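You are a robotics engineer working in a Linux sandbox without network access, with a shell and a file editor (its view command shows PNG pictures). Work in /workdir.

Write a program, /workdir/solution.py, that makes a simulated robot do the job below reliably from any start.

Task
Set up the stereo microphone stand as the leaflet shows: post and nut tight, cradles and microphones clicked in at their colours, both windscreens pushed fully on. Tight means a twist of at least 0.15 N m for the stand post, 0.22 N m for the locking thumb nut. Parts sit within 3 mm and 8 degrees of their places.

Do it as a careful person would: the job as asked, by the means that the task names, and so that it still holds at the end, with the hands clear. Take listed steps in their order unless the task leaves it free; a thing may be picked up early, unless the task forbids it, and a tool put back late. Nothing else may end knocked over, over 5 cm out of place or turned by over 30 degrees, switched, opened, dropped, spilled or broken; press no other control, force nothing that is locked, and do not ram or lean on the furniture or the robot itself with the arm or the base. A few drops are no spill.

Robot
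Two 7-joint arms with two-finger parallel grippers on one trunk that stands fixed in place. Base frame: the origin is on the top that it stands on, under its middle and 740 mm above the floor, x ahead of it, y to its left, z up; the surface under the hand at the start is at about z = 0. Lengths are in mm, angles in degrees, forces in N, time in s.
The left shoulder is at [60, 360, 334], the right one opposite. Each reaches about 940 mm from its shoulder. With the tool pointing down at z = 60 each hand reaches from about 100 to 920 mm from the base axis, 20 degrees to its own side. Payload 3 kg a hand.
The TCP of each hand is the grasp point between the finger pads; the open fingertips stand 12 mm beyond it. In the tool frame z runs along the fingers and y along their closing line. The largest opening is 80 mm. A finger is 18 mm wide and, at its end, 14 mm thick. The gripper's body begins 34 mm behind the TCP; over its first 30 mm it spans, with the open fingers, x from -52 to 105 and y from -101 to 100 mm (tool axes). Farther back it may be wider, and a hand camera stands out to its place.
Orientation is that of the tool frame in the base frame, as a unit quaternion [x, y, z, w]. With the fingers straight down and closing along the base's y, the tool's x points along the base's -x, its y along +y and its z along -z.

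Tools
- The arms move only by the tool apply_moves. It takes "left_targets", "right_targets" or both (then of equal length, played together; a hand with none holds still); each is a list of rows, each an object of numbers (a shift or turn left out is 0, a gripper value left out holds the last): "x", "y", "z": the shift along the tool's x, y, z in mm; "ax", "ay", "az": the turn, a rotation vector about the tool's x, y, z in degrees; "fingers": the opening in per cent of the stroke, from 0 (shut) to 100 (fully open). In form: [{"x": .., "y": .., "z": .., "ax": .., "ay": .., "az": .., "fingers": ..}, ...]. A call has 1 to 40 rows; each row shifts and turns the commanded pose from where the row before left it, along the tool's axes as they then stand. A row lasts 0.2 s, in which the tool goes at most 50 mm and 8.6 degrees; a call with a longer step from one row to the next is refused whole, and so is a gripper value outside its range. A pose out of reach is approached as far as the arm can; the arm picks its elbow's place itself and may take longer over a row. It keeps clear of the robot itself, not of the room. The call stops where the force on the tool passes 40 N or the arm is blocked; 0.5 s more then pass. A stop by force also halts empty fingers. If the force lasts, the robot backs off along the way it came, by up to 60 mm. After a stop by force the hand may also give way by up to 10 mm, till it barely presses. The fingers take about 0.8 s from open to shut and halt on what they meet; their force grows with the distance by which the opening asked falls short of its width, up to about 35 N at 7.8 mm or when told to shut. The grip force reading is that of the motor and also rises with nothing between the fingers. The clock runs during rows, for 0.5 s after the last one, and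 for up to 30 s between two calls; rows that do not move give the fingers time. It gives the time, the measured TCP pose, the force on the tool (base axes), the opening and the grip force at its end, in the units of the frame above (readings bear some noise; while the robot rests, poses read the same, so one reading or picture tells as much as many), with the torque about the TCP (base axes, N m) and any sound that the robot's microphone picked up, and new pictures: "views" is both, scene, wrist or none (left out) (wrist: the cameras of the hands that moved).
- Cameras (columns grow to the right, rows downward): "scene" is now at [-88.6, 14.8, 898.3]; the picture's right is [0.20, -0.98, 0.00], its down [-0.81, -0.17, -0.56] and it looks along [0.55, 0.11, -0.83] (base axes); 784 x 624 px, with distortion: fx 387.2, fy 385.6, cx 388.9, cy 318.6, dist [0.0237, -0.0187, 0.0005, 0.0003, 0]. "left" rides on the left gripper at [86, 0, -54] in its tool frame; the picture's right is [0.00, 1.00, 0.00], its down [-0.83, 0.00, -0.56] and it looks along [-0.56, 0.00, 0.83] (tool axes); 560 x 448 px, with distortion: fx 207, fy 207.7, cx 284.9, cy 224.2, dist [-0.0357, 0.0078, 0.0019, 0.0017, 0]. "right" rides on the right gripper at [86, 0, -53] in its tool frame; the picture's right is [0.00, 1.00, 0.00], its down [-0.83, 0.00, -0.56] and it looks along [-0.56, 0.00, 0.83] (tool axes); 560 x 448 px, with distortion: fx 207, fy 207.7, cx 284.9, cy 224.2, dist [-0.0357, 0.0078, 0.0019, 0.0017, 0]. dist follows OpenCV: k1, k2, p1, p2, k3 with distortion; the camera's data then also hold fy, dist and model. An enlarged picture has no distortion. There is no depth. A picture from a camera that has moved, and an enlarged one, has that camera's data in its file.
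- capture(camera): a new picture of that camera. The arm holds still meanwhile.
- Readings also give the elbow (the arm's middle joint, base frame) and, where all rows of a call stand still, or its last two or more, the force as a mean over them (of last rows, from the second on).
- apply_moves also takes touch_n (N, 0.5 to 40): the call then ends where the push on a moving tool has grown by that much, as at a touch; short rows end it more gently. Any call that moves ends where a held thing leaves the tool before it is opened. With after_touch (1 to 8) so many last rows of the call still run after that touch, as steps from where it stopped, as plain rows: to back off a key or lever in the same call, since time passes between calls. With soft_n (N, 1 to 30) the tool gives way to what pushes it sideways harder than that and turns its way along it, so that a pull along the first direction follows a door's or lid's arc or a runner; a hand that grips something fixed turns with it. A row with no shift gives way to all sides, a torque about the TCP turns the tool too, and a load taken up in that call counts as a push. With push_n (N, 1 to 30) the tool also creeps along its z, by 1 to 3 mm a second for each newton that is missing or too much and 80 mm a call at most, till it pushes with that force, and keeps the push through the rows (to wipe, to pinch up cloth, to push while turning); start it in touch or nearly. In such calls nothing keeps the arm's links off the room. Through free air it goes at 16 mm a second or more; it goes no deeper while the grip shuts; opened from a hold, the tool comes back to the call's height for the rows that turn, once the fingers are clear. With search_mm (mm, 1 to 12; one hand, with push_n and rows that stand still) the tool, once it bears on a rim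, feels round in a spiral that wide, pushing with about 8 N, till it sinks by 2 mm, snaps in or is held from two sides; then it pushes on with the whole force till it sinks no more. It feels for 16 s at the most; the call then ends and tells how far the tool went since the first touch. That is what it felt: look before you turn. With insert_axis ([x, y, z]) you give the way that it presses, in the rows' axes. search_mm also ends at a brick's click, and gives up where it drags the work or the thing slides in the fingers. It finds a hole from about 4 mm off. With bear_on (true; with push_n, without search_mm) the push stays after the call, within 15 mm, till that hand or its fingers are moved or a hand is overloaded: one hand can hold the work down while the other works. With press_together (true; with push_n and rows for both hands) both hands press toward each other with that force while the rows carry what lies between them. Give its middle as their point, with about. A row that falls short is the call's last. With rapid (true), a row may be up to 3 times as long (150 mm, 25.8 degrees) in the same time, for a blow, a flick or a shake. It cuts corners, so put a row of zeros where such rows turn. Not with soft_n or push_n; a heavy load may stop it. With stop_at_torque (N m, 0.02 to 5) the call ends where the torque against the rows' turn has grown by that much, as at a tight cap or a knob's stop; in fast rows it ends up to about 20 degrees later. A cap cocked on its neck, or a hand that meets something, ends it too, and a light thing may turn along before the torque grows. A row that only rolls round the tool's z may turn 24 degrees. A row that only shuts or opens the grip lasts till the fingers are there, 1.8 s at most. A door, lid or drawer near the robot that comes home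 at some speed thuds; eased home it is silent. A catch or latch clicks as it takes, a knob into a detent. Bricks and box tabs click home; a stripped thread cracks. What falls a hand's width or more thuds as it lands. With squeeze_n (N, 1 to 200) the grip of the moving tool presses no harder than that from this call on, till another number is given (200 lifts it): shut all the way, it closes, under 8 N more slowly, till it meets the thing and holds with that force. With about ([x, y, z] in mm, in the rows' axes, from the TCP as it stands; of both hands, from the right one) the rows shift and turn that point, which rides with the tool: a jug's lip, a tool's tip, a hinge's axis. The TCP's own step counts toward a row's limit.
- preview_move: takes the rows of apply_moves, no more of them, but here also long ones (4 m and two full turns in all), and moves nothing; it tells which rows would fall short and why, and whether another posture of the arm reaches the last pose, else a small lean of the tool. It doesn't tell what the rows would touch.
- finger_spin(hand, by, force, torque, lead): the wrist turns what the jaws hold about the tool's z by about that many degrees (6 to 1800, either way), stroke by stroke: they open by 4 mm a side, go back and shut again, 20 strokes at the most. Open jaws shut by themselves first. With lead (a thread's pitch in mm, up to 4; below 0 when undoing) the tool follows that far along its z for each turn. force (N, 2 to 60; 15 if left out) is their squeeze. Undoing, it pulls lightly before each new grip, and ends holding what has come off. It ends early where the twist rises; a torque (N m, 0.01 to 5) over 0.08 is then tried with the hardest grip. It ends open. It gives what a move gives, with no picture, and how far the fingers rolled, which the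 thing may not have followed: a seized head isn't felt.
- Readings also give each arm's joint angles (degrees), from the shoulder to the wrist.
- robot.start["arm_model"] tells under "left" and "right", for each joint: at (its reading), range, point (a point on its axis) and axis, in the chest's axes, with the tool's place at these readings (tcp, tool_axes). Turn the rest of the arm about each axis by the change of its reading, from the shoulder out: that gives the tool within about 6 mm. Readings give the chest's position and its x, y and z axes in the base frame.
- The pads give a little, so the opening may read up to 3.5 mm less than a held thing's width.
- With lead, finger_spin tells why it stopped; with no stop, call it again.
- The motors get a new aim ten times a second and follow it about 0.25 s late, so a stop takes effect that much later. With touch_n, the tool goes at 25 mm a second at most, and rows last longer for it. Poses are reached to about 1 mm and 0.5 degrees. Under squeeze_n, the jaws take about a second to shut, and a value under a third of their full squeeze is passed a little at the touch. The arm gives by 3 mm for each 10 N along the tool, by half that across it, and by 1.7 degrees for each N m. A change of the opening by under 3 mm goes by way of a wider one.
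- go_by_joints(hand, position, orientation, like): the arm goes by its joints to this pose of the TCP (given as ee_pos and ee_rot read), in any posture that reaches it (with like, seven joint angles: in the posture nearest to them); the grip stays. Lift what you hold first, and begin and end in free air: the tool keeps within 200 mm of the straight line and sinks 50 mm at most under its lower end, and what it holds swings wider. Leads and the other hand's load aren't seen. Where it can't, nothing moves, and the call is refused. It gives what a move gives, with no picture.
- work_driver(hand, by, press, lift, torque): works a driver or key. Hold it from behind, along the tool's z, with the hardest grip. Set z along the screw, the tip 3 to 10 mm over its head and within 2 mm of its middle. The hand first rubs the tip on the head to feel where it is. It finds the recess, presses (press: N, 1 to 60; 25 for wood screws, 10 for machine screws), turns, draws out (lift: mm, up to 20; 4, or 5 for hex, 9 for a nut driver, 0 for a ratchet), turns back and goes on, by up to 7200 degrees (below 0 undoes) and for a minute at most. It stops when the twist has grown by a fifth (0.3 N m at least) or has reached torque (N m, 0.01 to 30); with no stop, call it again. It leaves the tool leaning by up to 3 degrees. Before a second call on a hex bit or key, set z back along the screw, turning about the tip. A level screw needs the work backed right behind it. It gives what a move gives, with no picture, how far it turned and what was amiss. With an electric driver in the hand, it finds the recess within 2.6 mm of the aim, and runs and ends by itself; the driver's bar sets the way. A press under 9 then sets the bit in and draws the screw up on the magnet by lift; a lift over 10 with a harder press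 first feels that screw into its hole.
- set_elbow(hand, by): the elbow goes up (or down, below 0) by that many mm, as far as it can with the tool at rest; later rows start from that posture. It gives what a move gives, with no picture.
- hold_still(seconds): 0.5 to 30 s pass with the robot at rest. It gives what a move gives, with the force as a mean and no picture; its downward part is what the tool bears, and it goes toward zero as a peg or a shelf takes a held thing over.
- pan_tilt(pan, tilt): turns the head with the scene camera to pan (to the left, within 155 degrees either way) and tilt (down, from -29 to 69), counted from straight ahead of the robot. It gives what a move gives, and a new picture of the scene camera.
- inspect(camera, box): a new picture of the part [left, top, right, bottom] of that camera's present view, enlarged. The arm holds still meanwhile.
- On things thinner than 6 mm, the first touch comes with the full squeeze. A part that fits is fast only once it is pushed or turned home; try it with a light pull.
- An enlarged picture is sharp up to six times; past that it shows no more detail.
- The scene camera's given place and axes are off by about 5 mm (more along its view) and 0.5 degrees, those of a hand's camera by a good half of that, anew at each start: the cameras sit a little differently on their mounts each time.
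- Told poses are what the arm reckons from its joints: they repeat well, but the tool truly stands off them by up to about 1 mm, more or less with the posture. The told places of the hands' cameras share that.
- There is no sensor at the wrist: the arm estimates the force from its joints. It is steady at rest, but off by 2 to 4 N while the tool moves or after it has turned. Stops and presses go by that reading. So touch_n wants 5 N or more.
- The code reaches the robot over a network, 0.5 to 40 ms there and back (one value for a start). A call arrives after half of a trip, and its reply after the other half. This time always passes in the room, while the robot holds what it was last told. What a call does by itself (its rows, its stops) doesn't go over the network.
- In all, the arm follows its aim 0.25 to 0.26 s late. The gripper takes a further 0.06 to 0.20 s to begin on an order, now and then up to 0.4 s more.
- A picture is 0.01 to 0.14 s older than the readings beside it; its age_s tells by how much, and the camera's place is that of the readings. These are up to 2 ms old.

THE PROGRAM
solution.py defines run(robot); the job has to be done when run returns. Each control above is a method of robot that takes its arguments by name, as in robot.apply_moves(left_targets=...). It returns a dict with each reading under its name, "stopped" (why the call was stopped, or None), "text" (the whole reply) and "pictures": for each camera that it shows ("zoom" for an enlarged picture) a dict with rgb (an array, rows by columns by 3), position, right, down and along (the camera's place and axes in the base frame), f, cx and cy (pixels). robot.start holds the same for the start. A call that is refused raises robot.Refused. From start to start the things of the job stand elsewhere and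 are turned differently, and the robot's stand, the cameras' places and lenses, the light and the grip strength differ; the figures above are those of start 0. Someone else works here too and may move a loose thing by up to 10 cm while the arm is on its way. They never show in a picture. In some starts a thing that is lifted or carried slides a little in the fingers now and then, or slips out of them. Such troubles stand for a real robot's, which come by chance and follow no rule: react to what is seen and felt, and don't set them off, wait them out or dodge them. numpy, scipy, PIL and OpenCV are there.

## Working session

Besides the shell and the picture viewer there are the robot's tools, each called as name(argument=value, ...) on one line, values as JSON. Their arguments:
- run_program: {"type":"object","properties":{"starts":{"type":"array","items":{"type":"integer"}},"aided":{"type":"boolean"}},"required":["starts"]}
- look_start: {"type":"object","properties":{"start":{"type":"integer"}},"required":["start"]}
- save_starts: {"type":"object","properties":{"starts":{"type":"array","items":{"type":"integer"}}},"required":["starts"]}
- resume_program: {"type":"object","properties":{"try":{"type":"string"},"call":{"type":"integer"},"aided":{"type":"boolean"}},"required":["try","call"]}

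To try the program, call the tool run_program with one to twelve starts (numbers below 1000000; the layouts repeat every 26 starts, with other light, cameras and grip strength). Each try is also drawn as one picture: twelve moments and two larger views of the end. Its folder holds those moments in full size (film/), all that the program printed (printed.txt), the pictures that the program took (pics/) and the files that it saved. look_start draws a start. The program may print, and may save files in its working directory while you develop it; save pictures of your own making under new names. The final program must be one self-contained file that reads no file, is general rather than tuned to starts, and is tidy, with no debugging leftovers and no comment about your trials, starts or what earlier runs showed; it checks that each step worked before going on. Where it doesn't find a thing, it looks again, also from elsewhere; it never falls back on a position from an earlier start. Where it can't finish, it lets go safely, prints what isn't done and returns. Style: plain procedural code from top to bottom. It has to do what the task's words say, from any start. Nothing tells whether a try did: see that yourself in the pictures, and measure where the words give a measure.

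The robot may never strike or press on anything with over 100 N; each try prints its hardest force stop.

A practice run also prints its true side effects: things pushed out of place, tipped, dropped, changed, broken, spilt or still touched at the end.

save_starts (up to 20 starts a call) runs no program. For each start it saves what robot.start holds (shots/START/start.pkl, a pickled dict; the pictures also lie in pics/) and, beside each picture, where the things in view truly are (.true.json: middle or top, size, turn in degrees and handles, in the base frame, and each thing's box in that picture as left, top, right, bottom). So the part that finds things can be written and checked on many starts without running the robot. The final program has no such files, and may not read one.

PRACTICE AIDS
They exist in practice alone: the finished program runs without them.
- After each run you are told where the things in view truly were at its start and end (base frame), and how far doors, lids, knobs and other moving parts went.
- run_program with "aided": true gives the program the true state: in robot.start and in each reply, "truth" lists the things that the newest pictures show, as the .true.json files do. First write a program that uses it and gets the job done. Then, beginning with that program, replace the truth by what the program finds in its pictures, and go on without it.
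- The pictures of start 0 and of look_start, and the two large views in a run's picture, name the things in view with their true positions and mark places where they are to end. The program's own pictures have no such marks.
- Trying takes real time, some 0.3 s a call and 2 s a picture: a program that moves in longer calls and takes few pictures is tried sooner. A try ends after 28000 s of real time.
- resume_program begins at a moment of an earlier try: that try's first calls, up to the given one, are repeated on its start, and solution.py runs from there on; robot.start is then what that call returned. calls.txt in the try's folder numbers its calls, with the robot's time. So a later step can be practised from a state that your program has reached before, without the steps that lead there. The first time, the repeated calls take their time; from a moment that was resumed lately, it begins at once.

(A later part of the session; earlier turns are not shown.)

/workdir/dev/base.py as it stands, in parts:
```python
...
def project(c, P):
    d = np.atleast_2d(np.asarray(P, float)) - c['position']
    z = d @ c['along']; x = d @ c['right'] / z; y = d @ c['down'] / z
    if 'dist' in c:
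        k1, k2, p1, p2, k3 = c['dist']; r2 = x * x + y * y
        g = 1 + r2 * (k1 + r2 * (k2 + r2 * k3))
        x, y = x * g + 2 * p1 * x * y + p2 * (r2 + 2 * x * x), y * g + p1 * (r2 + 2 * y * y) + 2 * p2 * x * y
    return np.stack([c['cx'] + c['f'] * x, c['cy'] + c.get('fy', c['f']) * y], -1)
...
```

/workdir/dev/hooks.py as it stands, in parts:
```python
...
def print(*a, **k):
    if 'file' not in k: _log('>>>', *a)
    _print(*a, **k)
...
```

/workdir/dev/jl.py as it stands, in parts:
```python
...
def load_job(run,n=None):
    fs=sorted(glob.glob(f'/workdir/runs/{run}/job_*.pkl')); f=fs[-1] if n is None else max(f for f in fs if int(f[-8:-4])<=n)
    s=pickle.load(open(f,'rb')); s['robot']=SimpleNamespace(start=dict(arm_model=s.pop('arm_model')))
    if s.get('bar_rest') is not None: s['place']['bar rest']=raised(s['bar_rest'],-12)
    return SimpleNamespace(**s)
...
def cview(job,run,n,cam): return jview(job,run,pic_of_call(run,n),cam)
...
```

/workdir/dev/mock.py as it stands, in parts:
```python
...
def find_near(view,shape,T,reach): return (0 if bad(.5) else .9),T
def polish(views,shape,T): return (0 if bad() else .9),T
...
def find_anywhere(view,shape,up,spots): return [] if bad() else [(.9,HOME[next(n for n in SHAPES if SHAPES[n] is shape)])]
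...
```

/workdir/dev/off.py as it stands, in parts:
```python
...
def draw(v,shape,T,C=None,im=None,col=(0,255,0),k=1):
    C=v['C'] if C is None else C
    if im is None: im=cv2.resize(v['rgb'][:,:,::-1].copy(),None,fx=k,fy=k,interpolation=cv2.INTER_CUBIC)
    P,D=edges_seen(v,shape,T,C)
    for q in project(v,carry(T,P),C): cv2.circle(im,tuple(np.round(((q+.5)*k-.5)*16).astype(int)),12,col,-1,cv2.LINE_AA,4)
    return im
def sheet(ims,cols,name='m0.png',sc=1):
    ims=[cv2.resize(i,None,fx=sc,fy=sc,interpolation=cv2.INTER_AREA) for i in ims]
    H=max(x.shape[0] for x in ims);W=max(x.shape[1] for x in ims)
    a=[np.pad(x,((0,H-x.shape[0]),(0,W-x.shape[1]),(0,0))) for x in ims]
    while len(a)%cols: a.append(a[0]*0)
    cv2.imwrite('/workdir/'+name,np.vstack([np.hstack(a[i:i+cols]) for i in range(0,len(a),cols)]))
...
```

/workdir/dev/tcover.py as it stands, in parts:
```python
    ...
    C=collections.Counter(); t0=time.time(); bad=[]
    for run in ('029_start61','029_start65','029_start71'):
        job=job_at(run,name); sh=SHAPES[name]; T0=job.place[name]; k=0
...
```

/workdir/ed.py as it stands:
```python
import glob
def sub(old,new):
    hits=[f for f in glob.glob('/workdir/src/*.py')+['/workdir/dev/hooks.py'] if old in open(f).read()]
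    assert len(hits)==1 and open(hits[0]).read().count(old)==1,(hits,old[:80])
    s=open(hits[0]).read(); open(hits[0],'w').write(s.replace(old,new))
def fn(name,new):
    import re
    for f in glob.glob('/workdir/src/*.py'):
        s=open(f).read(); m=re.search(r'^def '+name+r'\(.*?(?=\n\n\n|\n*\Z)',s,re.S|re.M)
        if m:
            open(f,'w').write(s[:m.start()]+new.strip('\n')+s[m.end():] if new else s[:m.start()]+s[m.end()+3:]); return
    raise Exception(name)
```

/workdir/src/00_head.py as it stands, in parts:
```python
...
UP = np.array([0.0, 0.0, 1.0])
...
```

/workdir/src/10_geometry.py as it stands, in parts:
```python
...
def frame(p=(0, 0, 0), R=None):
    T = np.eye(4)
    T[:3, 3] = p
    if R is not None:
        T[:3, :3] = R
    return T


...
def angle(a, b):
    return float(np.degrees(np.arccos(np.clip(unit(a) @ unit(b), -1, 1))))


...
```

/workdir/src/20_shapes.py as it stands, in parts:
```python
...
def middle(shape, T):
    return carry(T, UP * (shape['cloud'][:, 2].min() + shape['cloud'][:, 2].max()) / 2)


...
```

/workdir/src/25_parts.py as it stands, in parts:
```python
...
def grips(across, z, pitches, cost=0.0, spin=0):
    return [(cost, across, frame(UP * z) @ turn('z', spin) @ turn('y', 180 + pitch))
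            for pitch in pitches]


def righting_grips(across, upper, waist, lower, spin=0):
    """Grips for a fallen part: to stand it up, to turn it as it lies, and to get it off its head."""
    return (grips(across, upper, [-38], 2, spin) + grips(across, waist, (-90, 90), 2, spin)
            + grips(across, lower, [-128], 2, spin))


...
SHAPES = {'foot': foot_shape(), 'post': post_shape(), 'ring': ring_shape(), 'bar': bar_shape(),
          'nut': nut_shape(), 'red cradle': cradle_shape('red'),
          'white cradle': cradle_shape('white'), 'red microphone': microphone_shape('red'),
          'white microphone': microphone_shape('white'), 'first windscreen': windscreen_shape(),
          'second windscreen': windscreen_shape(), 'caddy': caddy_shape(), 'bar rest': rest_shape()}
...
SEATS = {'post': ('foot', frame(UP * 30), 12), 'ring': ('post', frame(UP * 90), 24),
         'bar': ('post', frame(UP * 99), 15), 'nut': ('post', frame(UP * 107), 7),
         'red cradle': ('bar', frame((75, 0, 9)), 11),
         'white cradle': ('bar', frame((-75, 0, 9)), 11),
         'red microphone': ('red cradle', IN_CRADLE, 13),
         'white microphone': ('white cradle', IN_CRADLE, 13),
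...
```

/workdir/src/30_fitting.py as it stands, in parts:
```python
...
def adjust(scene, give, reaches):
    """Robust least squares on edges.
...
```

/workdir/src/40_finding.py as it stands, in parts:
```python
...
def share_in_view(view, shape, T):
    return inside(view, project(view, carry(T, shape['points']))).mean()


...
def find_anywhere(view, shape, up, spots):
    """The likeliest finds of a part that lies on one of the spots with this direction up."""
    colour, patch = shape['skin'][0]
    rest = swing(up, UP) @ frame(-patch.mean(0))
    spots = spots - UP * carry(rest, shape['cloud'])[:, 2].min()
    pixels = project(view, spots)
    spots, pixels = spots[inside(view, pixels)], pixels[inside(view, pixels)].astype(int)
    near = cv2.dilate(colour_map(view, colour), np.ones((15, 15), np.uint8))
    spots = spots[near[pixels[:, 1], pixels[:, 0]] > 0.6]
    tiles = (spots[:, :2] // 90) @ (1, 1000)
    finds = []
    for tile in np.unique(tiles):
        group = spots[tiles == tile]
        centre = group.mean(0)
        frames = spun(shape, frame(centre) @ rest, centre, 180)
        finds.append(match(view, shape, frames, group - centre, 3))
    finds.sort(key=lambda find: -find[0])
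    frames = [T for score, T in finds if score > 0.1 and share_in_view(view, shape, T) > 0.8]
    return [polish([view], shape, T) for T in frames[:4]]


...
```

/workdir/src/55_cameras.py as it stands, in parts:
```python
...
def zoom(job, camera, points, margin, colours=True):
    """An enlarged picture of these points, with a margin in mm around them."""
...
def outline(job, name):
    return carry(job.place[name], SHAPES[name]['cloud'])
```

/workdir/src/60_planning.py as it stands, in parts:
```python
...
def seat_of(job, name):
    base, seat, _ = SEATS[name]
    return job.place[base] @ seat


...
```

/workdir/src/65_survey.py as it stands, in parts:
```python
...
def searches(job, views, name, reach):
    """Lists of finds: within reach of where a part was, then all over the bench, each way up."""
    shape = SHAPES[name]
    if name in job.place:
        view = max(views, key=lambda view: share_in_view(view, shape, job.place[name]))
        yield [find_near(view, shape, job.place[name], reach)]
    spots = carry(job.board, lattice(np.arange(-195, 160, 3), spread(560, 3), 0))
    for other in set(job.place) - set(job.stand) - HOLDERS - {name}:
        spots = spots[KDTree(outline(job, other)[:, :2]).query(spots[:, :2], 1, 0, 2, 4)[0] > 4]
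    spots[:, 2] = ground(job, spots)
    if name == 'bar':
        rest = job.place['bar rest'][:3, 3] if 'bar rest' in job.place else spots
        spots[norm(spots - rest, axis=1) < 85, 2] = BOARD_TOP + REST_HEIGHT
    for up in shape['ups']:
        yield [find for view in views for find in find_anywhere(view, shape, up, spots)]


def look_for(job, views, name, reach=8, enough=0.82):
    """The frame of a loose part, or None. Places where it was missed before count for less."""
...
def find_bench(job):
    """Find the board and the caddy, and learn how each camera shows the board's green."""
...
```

View /workdir/m0.png

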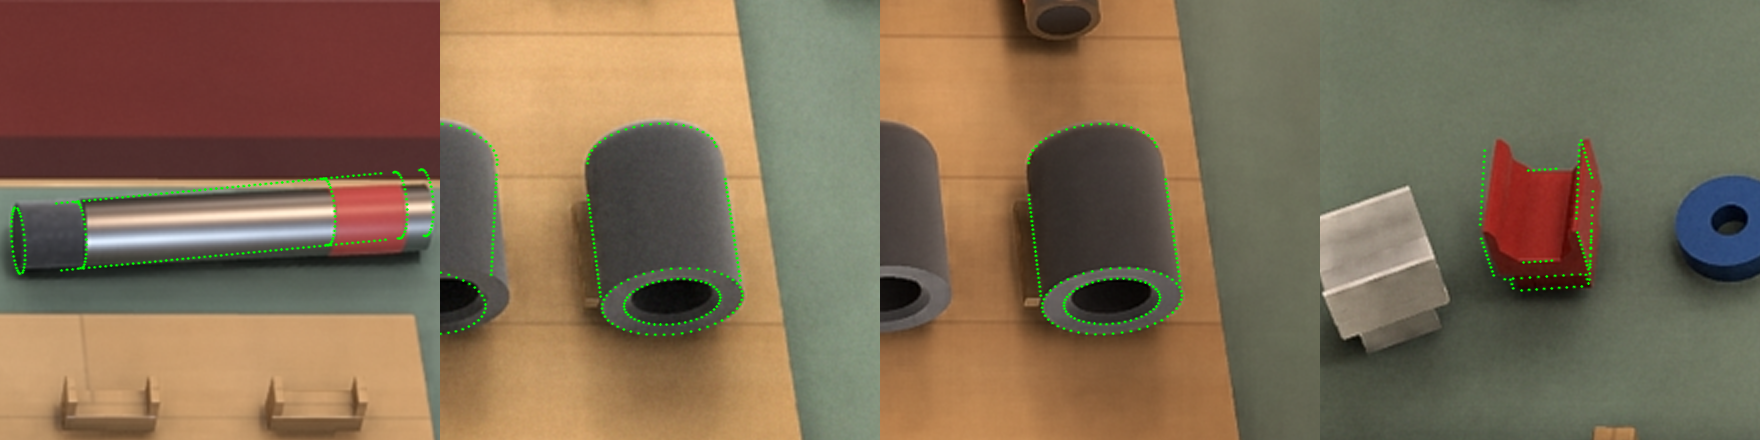

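```bash
cd /workdir; cat > /tmp/e3.py <<'E'
from ed import *
sub("    return [polish([view], shape, T) for T in frames[:4]]","    return [find_near(view, shape, T, 8) for T in frames[:4]]")
sub("np.arange(-195, 160, 3)","np.arange(-195, 175, 3)")
sub("KDTree(outline(job, other)[:, :2]).query(spots[:, :2], 1, 0, 2, 4)[0] > 4]","KDTree(outline(job, other)[:, :2]).query(spots[:, :2])[0] > 4]")
E
PYTHONPATH=/workdir python3 /tmp/e3.py; cat > dev/tsurv.py <<'E'
exec(open('/workdir/dev/jl.py').read())
import sys
for run in sys.argv[1:]:
    n=[int(l[1:].split()[0]) for l in open(f'runs/{run}/log.txt') if f'afresh post' in l and int(l[1:].split()[0])>20][0]
    job=load_job(run,n); vs=[cview(job,run,k,'scene') for k in (n-2,n-1,n)]; out=[]; t0=time.process_time()
    for name in SEATS:
        T=look_for(job,vs,name,enough=0.68)
        if T is None: out.append('None'); continue
        job.place[name]=T; v=max(vs,key=lambda v:share_in_view(v,SHAPES[name],T)); out.append(f'{find_near(v,SHAPES[name],T,8)[0]:.2f}/{angle(T[:3,2],UP):.0f}')
    print(run,*out,round(time.process_time()-t0),flush=True)
E
export OMP_NUM_THREADS=1; (python3 dev/tsurv.py 029_start65 030_start74 030_start78 030_start75 030_start82 > /tmp/a.txt &  python3 dev/tsurv.py 030_start81 030_start79 029_start72 030_start83 030_start73 > /tmp/b.txt; wait); cat /tmp/a.txt /tmp/b.txt; sed -i "s/'029_start61','029_start65','029_start71'/'029_start61','029_start66','029_start71'/" dev/tcover.py; python3 dev/tcover.py
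```

```text
029_start65 0.92/0 0.96/0 None 0.91/0 0.88/0 0.94/0 0.92/90 0.87/90 0.89/90 0.86/90 32
030_start74 0.88/0 0.99/0 0.85/1 0.92/0 0.89/0 0.97/0 0.90/90 0.86/90 0.91/90 0.91/90 20
030_start78 0.91/0 0.98/0 0.90/0 0.92/0 0.86/0 0.89/0 0.86/90 0.96/90 0.90/90 0.91/90 20
030_start75 0.93/0 0.97/0 0.90/0 0.95/0 0.92/0 0.92/0 0.80/90 0.93/90 0.89/90 0.91/90 25
030_start82 0.90/0 0.97/0 0.64/0 0.96/0 0.71/0 0.72/0 0.93/90 0.81/90 0.77/90 0.79/90 22
030_start81 0.91/0 0.95/0 0.79/0 0.92/0 0.86/0 0.99/0 0.91/90 0.87/90 0.84/90 0.83/90 22
030_start79 0.90/0 0.98/0 0.88/0 0.92/0 0.85/0 0.98/0 0.74/90 0.88/90 0.91/90 0.88/90 26
029_start72 0.89/0 0.98/0 None 0.94/0 0.99/0 None 0.92/90 0.93/90 0.91/90 0.90/90 30
030_start83 0.90/0 0.97/0 0.90/0 0.94/0 0.85/0 0.76/0 0.74/90 0.90/90 0.91/90 0.92/90 21
030_start73 0.88/0 0.96/0 0.81/1 0.92/0 0.85/0 0.86/0 0.78/90 0.89/90 0.72/90 0.68/90 22
bar {'plain': 18, 'yaw': 7, 'shift': 1, 'none': 1, 'yawroll': 2, 'roll': 1} [] 2
red cradle {'none': 6, 'plain': 22, 'yawroll': 1, 'roll': 1} [] 6
nut {'plain': 26, 'none': 4} [] 5
ring {'plain': 30} [] 2
red microphone {'plain': 30} [] 17
first windscreen {'plain': 29, 'yaw': 1} [] 3
post {'shift': 1, 'none': 8, 'plain': 20, 'yaw': 1} [] 7
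```

View /workdir/m0.png

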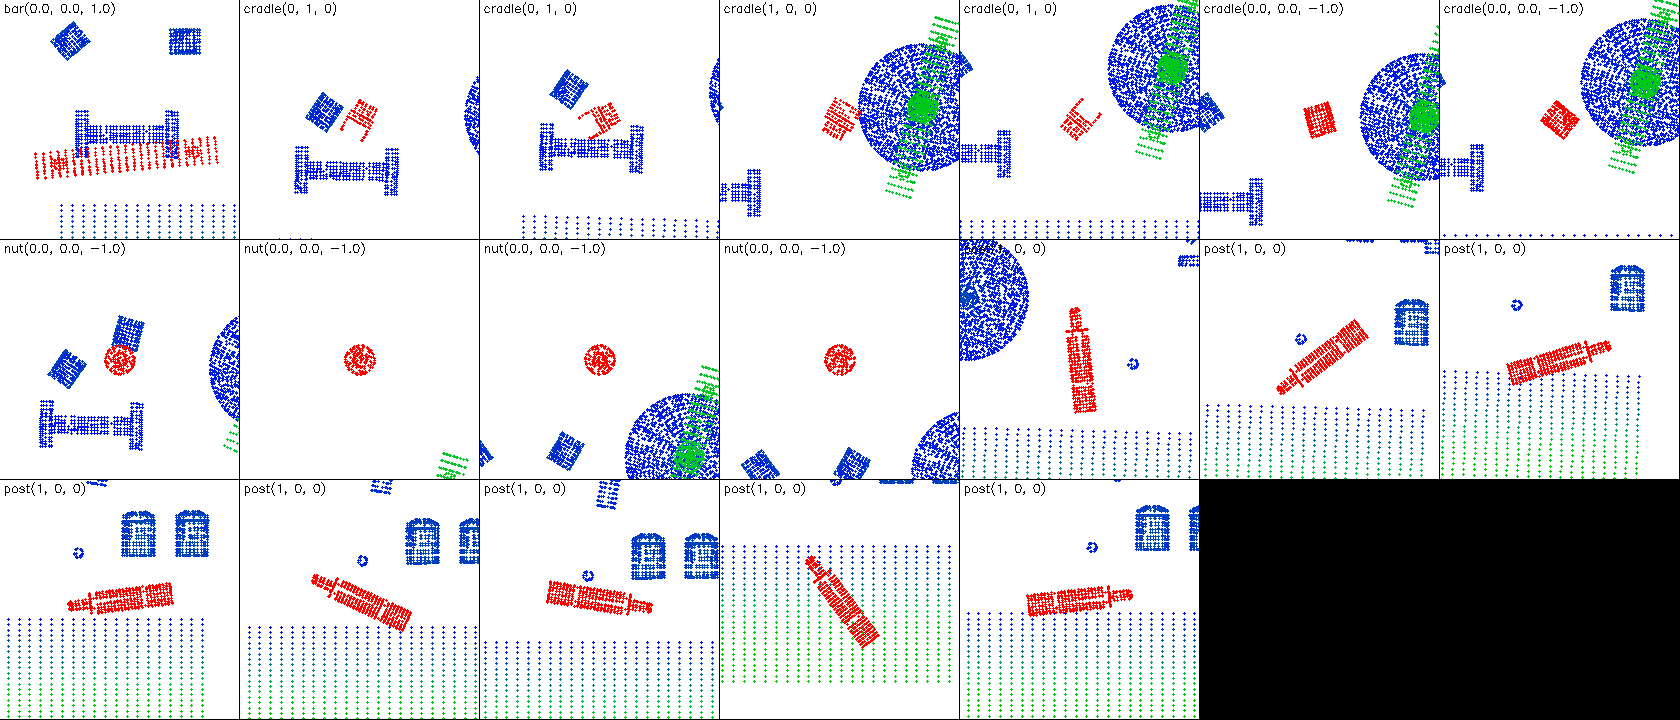

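```bash
cd /workdir; cat > /tmp/e4.py <<'E'
from ed import *
sub('''    return (grips(across, upper, [-38], 2, spin) + grips(across, waist, (-90, 90), 2, spin)
            + grips(across, lower, [-128], 2, spin))''','''    return (grips(across, upper, [-38], 2, spin) + grips(across, waist, (-90, 90), 2, spin)
            + grips(across, waist, (-115, -65, 65, 115), 40, spin)
            + grips(across, lower, (-128, 180), 2, spin))''')
E
PYTHONPATH=/workdir python3 /tmp/e4.py; cat > dev/t1.py <<'E'
exec(open('/workdir/dev/jl.py').read())
ims=[]
for run,name in (('029_start65','bar'),('029_start72','bar'),('029_start72','white cradle'),('030_start82','bar')):
    n=[int(l[1:].split()[0]) for l in open(f'runs/{run}/log.txt') if f'afresh post' in l and int(l[1:].split()[0])>20][0]
    job=load_job(run,n); vs=[cview(job,run,k,'scene') for k in (n-2,n-1,n)]; print(run,name,[l[:120] for l in open(f'runs/{run}/log.txt') if f'afresh {name}' in l][1:2])
    finds=sorted(next(searches(job,vs,name,8)),key=lambda f:-f[0])[:3]; print([(round(float(s),2),middle(SHAPES[name],T).round()) for s,T in finds])
    T=finds[0][1]; v=max(vs,key=lambda v:share_in_view(v,SHAPES[name],T)); im=None
    for s,T2 in finds[:1]: im=draw(v,SHAPES[name],T2,k=2,im=im)
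    u=(project(v,middle(SHAPES[name],T))*2).astype(int); im=np.pad(im,((150,150),(400,400),(0,0))); ims.append(im[u[1]:u[1]+300,u[0]:u[0]+800])
sheet(ims,2)
E
python3 dev/t1.py
```

```text
029_start65 bar ['[41 83s]   afresh bar [448.3 299.4  21. ] z[-0. -0.  1.] xb89.9 [0.87, 0.87, 0.27, 0.26] 5.7s\n']
[(0.28, array([ 699., -224.,   31.])), (0.27, array([ 699., -224.,   31.])), (0.26, array([ 697., -224.,   31.]))]
029_start72 bar ['[40 80s]   afresh bar [397.5 300.5  21. ] z[0. 0. 1.] xb89.8 [0.9, 0.19, 0.15] 8.1s\n']
[(0.15, array([ 565., -266.,   31.]))]
029_start72 white cradle ['[40 80s]   afresh white cradle [548.8 395.    9. ] z[-0.  0.  1.] xb-34.3 [0.95, 0.38, 0.26, 0.25, 0.17] 2.1s\n']
[(0.32, array([401., 253.,  28.])), (0.25, array([400., 252.,  28.])), (0.17, array([ 602., -165.,   33.]))]
030_start82 bar ['[40 81s]   afresh bar [399.5 277.8  21. ] z[0. 0. 1.] xb90.2 [0.64, 0.0] 7.4s\n']
[(0.64, array([400., 278.,  31.]))]
```

View /workdir/m0.png

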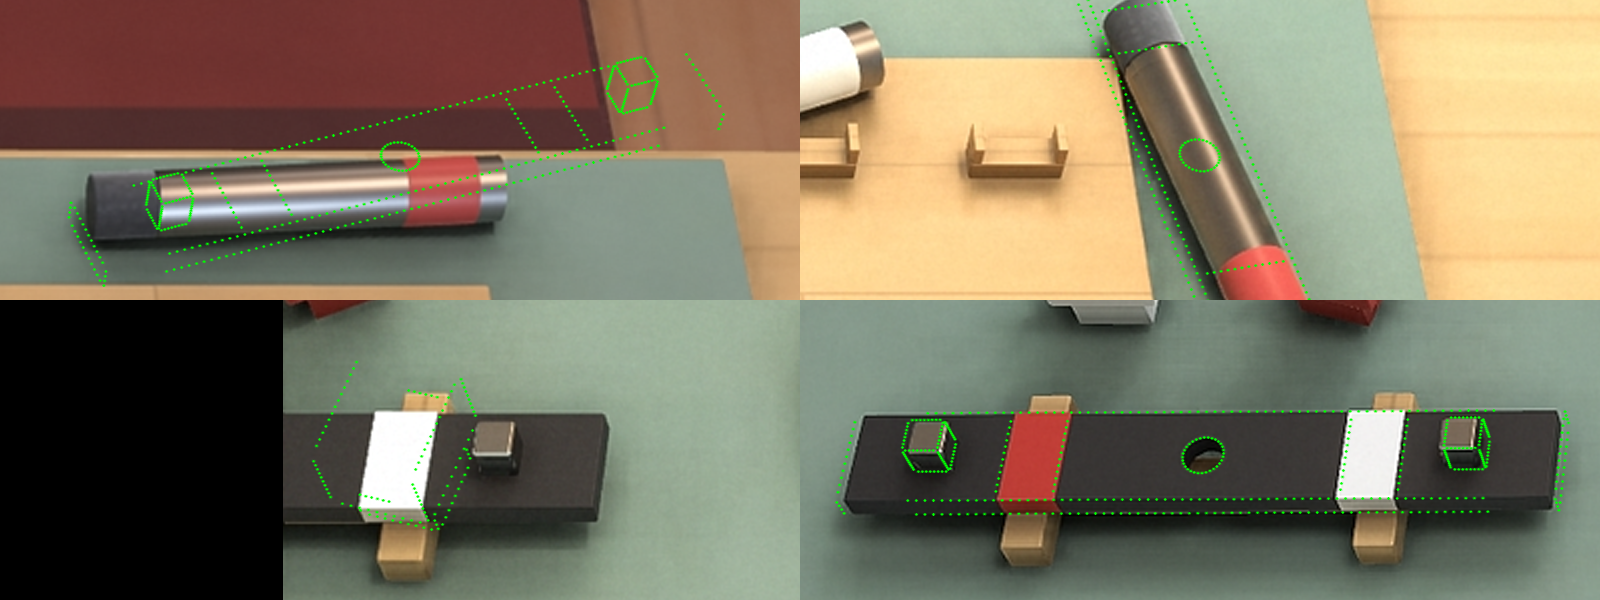

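```bash
cd /workdir; cat > dev/t1.py <<'E'
exec(open('/workdir/dev/jl.py').read())
for run in ['030_start%d'%s for s in range(73,85)]:
    n=[int(l[1:].split()[0]) for l in open(f'runs/{run}/log.txt') if f'afresh post' in l and int(l[1:].split()[0])>20][0]
    job=load_job(run,n); later=load_job(run,[int(f[-8:-4]) for f in sorted(glob.glob(f'runs/{run}/job_*'))][1]); vs=[cview(job,run,k,'scene') for k in (n-2,n-1,n)]
    view=vs[1]
    x,m=adjust(lambda x:[(view,SHAPES['foot'],job.place['foot'],frame(x)@view['C'])],(10,10,10),(2,1.5,1,0.7))
    out=[]
    for name in ('bar','red microphone','white microphone','post','red cradle','first windscreen','caddy'):
        if name not in later.place: continue
        T=later.place[name]; v=max(vs,key=lambda v:share_in_view(v,SHAPES[name],T))
        out.append('%.2f>%.2f'%(find_near(v,SHAPES[name],T,8)[0],find_near(dict(v,C=frame(x)@v['C']),SHAPES[name],T,8)[0]))
    print(run,x,m,*out)
E
python3 dev/t1.py
```

```text
030_start73 [ 5.96  0.15 -7.56] [0.82] 0.81>0.84 0.77>0.78 0.89>0.87 0.19>0.12 0.85>0.81 0.72>0.70 0.58>0.68
030_start74 [ 6.45  0.67 -8.95] [0.85] 0.85>0.84 0.90>0.90 0.87>0.89 0.89>0.85 0.91>0.92 0.65>0.68
030_start75 [ 0.1  -0.03  0.05] [0.84] 0.90>0.90 0.80>0.79 0.93>0.93 0.15>0.15 0.92>0.92 0.89>0.89 0.81>0.81
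030_start76 [ 0.9  -0.   -1.62] [0.82] 0.90>0.90 0.90>0.90 0.88>0.88 0.10>0.11 0.95>0.94 0.93>0.91 0.73>0.73
030_start77 [ 5.24 -0.6  -6.19] [0.8] 0.85>0.87 0.96>0.96 0.95>0.94 0.09>0.08 0.94>0.91 0.89>0.85 0.84>0.82
030_start78 [ 0.16 -0.02 -0.18] [0.81] 0.90>0.90 0.86>0.86 0.96>0.96 0.86>0.86 0.90>0.90 0.73>0.74
030_start79 [-1.3   0.17  2.46] [0.8] 0.88>0.88 0.73>0.73 0.88>0.94 0.87>0.88 0.90>0.92 0.62>0.77
030_start80 [-0.16  0.1   0.29] [0.79] 0.87>0.87 0.90>0.91 0.88>0.89 0.88>0.86 0.88>0.89 0.78>0.78
030_start81 [-2.67 -0.46  4.47] [0.8] 0.79>0.87 0.91>0.94 0.86>0.87 0.09>0.16 0.84>0.92 0.74>0.73
030_start82 [-6.78 -0.57  9.78] [0.81] 0.64>0.82 0.93>0.89 0.81>0.86 0.07>0.09 0.71>0.89 0.77>0.89 0.82>0.85
030_start83 [ 0.26 -0.32 -0.57] [0.83] 0.90>0.90 0.74>0.75 0.89>0.90 0.86>0.86 0.90>0.91 0.71>0.71
030_start84 [ 1.74 -0.02 -2.61] [0.76] 0.90>0.91 0.90>0.88 0.89>0.90 0.91>0.89 0.90>0.88 0.82>0.82
```

```bash
cd /workdir; cat > /tmp/e5.py <<'E'
from ed import *
sub('''['foot']
    find_bench(job)''','''['foot']
    view = zoom(job, 'scene', outline(job, 'foot'), 40)
    job.offset['scene'], _ = adjust(
        lambda x: [(view, SHAPES['foot'], frame(foot), frame(x) @ view['C'])],
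        (6, 6, 6), (2, 1.5, 1, 0.7))
    find_bench(job)''')
sub('''    """Lists of finds: within reach of where a part was, then all over the bench, each way up."""''','''    """Lists of finds: near where a part was, all over the bench each way up, and on its seat."""''')
sub('''find_anywhere(view, shape, up, spots)]
''','''find_anywhere(view, shape, up, spots)]
    if name in SEATS and SEATS[name][0] in job.stand:
        yield [find_near(view, shape, seat_of(job, name), 4) for view in views]
''')
E
PYTHONPATH=/workdir python3 /tmp/e5.py; for s in 84; do awk '/DROP post/{f=1} /post is on/{exit} f' runs/030_start$s/log.txt | grep -v "afresh\|closed\|TRUE $" | cut -c1-125 | awk '!(/plan/ && p){print} {p=/plan/}' | head -40; done;  awk '/DROP red cradle/{f=1} /red cradle is on/{exit} f' runs/030_start77/log.txt | grep "red\|feed" | grep -v "afresh\|closed\|TRUE $" | cut -c1-125 | awk '!(/plan/ && p){print} {p=/plan/}' | head -30
```

```text
[57 136s]   DROP post 8
[58 137s] >>> Setback: (dropped the post).
[61 142s] ===== post real 1147
[65 142s]   TRUE post[426,-198,32]/73/102
[89 227s]   near post 0.71 [ 371.1 -178.8   25.9] z[ 0.95 -0.3  -0.06] xb-18.3 moved [-1.9 -0.9  0.1]
[89 227s]   plan post right 70.6 [ 419.9 -194.8   28.3] z[-0.12  0.04 -0.99] xb163.8 (32.5, 23.5) 0.2s
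[98 246s]   close post 1 0.96 [ 372.6 -181.9  105.1] z[ 0.95 -0.26 -0.19] xb-15.9 d [-0.9  0.5  0.8  0.   2.4  0.1] 0.1s
[108 258s]   feed 20 -1 -> -0.6 [596.1  47.   23.4] z[ 0.07  0.05 -1.  ] xb-142.8 [0.3, 2.5, -1.2]
[112 263s]   near post 0.60 [555.7  18.6  17.6] z[0.79 0.61 0.02] xb-132.5 moved [-1.6  0.9 -3.8]
[112 263s]   plan post right 62.7 [595.3  49.1  22.6] z[ 0.02  0.02 -1.  ] xb-142.4 (43.5, 23.5) 0.0s
[124 279s]   close post 1 0.62 [558.6  19.1  80.2] z[0.8  0.6  0.04] xb-135.5 d [-0.6  0.5  0.2 -0.   1.8  0.2] 0.1s
[133 289s]   feed 20 -1 -> -1.0 [596.6  47.6  30. ] z[ 0.07  0.05 -1.  ] xb-142.8 [-0.3, 1.0, -2.3]
[137 293s]   near post 0.68 [551.3  15.5  26.3] z[ 0.81  0.59 -0.01] xb36.8 moved [-5.  -3.3  2.9]
[137 293s]   plan post right 62.1 [591.8  44.8  25.8] z[-0.01 -0.01 -1.  ] xb-144.1 (43.5, 23.5) 0.0s
[149 309s]   close post 1 0.96 [555.6  16.   83.1] z[0.8  0.6  0.02] xb-147.3 d [-0.7  0.2 -0.8 -0.   0.4  0.1] 0.1s
[158 319s]   feed 20 -1 -> -0.8 [596.3  47.4  25.1] z[ 0.  0. -1.] xb-142.8 [0.1, 0.6, -0.2]
[162 323s]   near post 0.70 [554.4  17.4  18.8] z[0.81 0.59 0.01] xb-117.6 moved [-1.4 -1.1 -1. ]
[162 323s]   plan post right 63.2 [594.7  47.   22.4] z[ 0.    0.01 -1.  ] xb-143.7 (43.5, 23.5) 0.0s
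[164 327s] >>> Setback: the post has moved.
[167 333s] ===== post real 1874
[171 333s]   TRUE post[603,-5,21]/-12/90
[171 333s]   near post 0.15 [567.5   6.   20.8] z[0.76 0.65 0.01] xb-112.0 moved [10.3 -7.9  0. ]
[173 367s]   near post 0.82 [592.3 -60.6  18.4] z[0.21 0.98 0.01] xb-101.7 moved [ 0.2  0.2 -1.6]
[173 367s]   plan post right 63.2 [602.5 -11.7  22.3] z[ 0.    0.01 -1.  ] xb-101.9 (43.5, 23.5) 0.1s
[185 383s]   close post 1 0.74 [591.3 -58.2  81.4] z[0.22 0.98 0.04] xb-102.2 d [-1.9 -0.6  2.8  0.  -1.3  0.2] 0.1s
[194 394s]   feed 20 -1 -> -0.4 [595.   46.6  25.7] z[ 0.  0. -1.] xb-142.8 [-1.0, -1.7, -1.1]
[198 398s]   near post 0.51 [550.3  22.3  21.7] z[ 0.84  0.54 -0.  ] xb99.4 moved [-3.7  1.  -0.4]
[198 398s]   plan post right 63.2 [595.2  47.1  22.2] z[ 0.  0. -1.] xb-143.3 (43.5, 23.5) 0.0s
[206 410s]   close post 1 0.91 [556.3  16.7  82.6] z[0.8  0.6  0.02] xb-140.6 d [-0.5 -0.1 -0.5  0.   0.3  0.1] 0.1s
[215 420s]   feed 20 -1 -> -0.8 [596.1  47.4  24.9] z[ 0.  0. -1.] xb-142.8 [0.2, 0.0, -2.3]
[219 424s]   near post 0.49 [550.8  23.9  19.4] z[ 0.84  0.54 -0.01] xb78.1 moved [-3.2  2.7 -1.3]
[219 424s]   plan post right 63.0 [595.   47.   22.3] z[ 0.01  0.01 -1.  ] xb-143.3 (43.5, 23.5) 0.0s
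[231 439s]   close post 1 0.92 [557.   17.6  82.9] z[0.8  0.61 0.02] xb-142.4 d [-0.8  0.7 -0.5 -0.   0.4  0.2] 0.1s
[240 449s]   feed 20 -1 -> -0.8 [595.8  47.   24.7] z[ 0.  0. -1.] xb-142.8 [-1.1, 0.2, -1.2]
[244 453s]   near post 0.68 [555.1  17.7  18.2] z[0.8  0.6  0.01] xb-151.4 moved [-1.1 -1.  -1.4]
[244 453s]   plan post right 63.0 [595.2  47.5  22.4] z[ 0.01  0.01 -1.  ] xb-143.4 (43.5, 23.5) 0.0s
[256 469s]   close post 1 0.92 [557.2  17.9  80.7] z[0.8  0.6  0.02] xb-148.0 d [-0.1 -0.1 -0.3  0.   0.5  0. ] 0.1s
[265 479s]   feed 20 -1 -> -1.2 [596.4  47.6  26.3] z[ 0.  0. -1.] xb-142.8 [-0.3, -0.2, -0.8]
[267 481s] >>> Setback: the post cannot be taken the right way round.
[270 487s] ===== post real 2300
[258 587s]   DROP red cradle 39
[259 588s] >>> Setback: (dropped the red cradle).
[282 621s] ===== red cradle real 2389
[288 627s]   near red cradle 0.85 [506.2 119.3  21.7] z[-0.72 -0.69  0.  ] xb-5.1 moved [-1.  -2.7 -0.8]
[288 627s]   plan red cradle left 63.7 [493.3 106.8  22.6] z[-0.01  0.   -1.  ] xb44.0 (52, 32) 0.1s
[297 639s]   close red cradle 1 0.82 [505.1 119.5  87.6] z[-0.72 -0.69  0.01] xb14.5 d [ 0.  -0.6 -0.  -0.1  0.2  0.2] 0.1s
[306 652s]   feed 20 -1 -> 0.3 [581.4 148.6  22.2] z[ 0. -0. -1.] xb157.8 [3.1, -1.7, 2.8]
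[310 656s]   near red cradle 0.81 [565.8 155.7  21.7] z[ 0.92 -0.39 -0.02] xb19.5 moved [ 0.3  1.  -1.5]
[310 656s]   plan red cradle left 62.1 [582.4 148.8  23. ] z[-0.02 -0.01 -1.  ] xb157.3 (52, 32) 0.1s
[318 666s]   close red cradle 1 0.86 [565.5 155.4  88.1] z[ 0.93 -0.37 -0.02] xb-42.0 d [-0.3 -0.2 -0.1  0.1 -0.1 -0.4] 0.1s
[327 676s]   feed 20 -1 -> 0.4 [581.1 148.   22.9] z[ 0. -0. -1.] xb157.8 [-0.5, 1.4, 4.3]
[331 681s]   near red cradle 0.83 [564.7 155.5  21.7] z[ 0.93 -0.38 -0.02] xb2.1 moved [ 0.2  0.5 -1.7]
[331 681s]   plan red cradle left 62.1 [581.4 148.7  22.9] z[-0.02 -0.   -1.  ] xb157.9 (52, 32) 0.1s
[343 694s]   close red cradle 1 0.87 [564.3 155.   88.3] z[ 0.93 -0.38 -0.02] xb-53.2 d [-0.4 -0.4  0.   0.  -0.3  0.1] 0.1s
[352 704s]   feed 20 -1 -> 0.3 [580.6 148.3  22.6] z[ 0. -0. -1.] xb157.8 [2.2, 1.7, 2.1]
[356 708s]   near red cradle 0.81 [565.1 155.3  21.7] z[ 0.93 -0.38 -0.02] xb-67.1 moved [ 0.4  1.  -1.5]
[356 708s]   plan red cradle left 62.1 [581.8 148.5  23.1] z[-0.01  0.02 -1.  ] xb157.9 (52, 32) 0.1s
[364 718s]   close red cradle 1 0.82 [565.1 154.5  88.3] z[ 0.93 -0.38 -0.01] xb-19.3 d [-0.4 -0.6  0.1 -0.  -0.4  0.1] 0.1s
[373 729s]   feed 20 -1 -> 0.2 [580.7 148.3  22.6] z[ 0. -0. -1.] xb157.8 [-1.5, 0.5, 1.6]
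[375 731s] >>> Setback: the red cradle cannot be taken the right way round.
[408 767s]   feed 13 -2.5 -> -0.9 [571.4 -16.9 175.5] z[-0.   -0.01 -1.  ] xb86.9 [-2.7, 2.5, 3.3]
[414 773s] ===== red cradle real 2632
[421 780s]   near red cradle 0.83 [565.4 155.7  21.8] z[ 0.93 -0.37 -0.02] xb-84.2 moved [-2.7 -1.9 -1.2]
[421 780s]   plan red cradle left 62.5 [582.1 149.   23.7] z[-0.    0.04 -1.  ] xb158.0 (52, 32) 0.1s
[433 793s]   close red cradle 1 0.85 [564.6 155.2  87.9] z[ 0.93 -0.38 -0.02] xb-42.9 d [-0.2 -0.   0.2 -0.  -0.3 -0. ] 0.1s
[442 804s]   feed 20 -1 -> 0.5 [585.5 307.7  22.9] z[ 0. -0. -1.] xb174.3 [0.9, -1.2, 3.4]
[446 808s]   near red cradle 0.83 [568.6 310.1  21.9] z[ 0.99 -0.1  -0.01] xb-43.0 moved [ 0.3  0.8 -1.2]
[446 808s]   plan red cradle left 39.2 [589.5 307.9  24.9] z[-0.79  0.09 -0.61] xb174.5 (52, 32) 0.1s
[457 821s]   close red cradle 1 0.93 [569.2 309.6  85.8] z[ 0.99 -0.11  0.05] xb-176.5 d [-1.1 -0.2  0.2 -0.  -3.2  0.2] 0.1s
[466 835s]   feed 20 -1 -> 1.3 [585.2 310.6  29.6] z[ 0.24 -0.52 -0.82] xb114.3 [-0.3, 4.9, 8.0]
```

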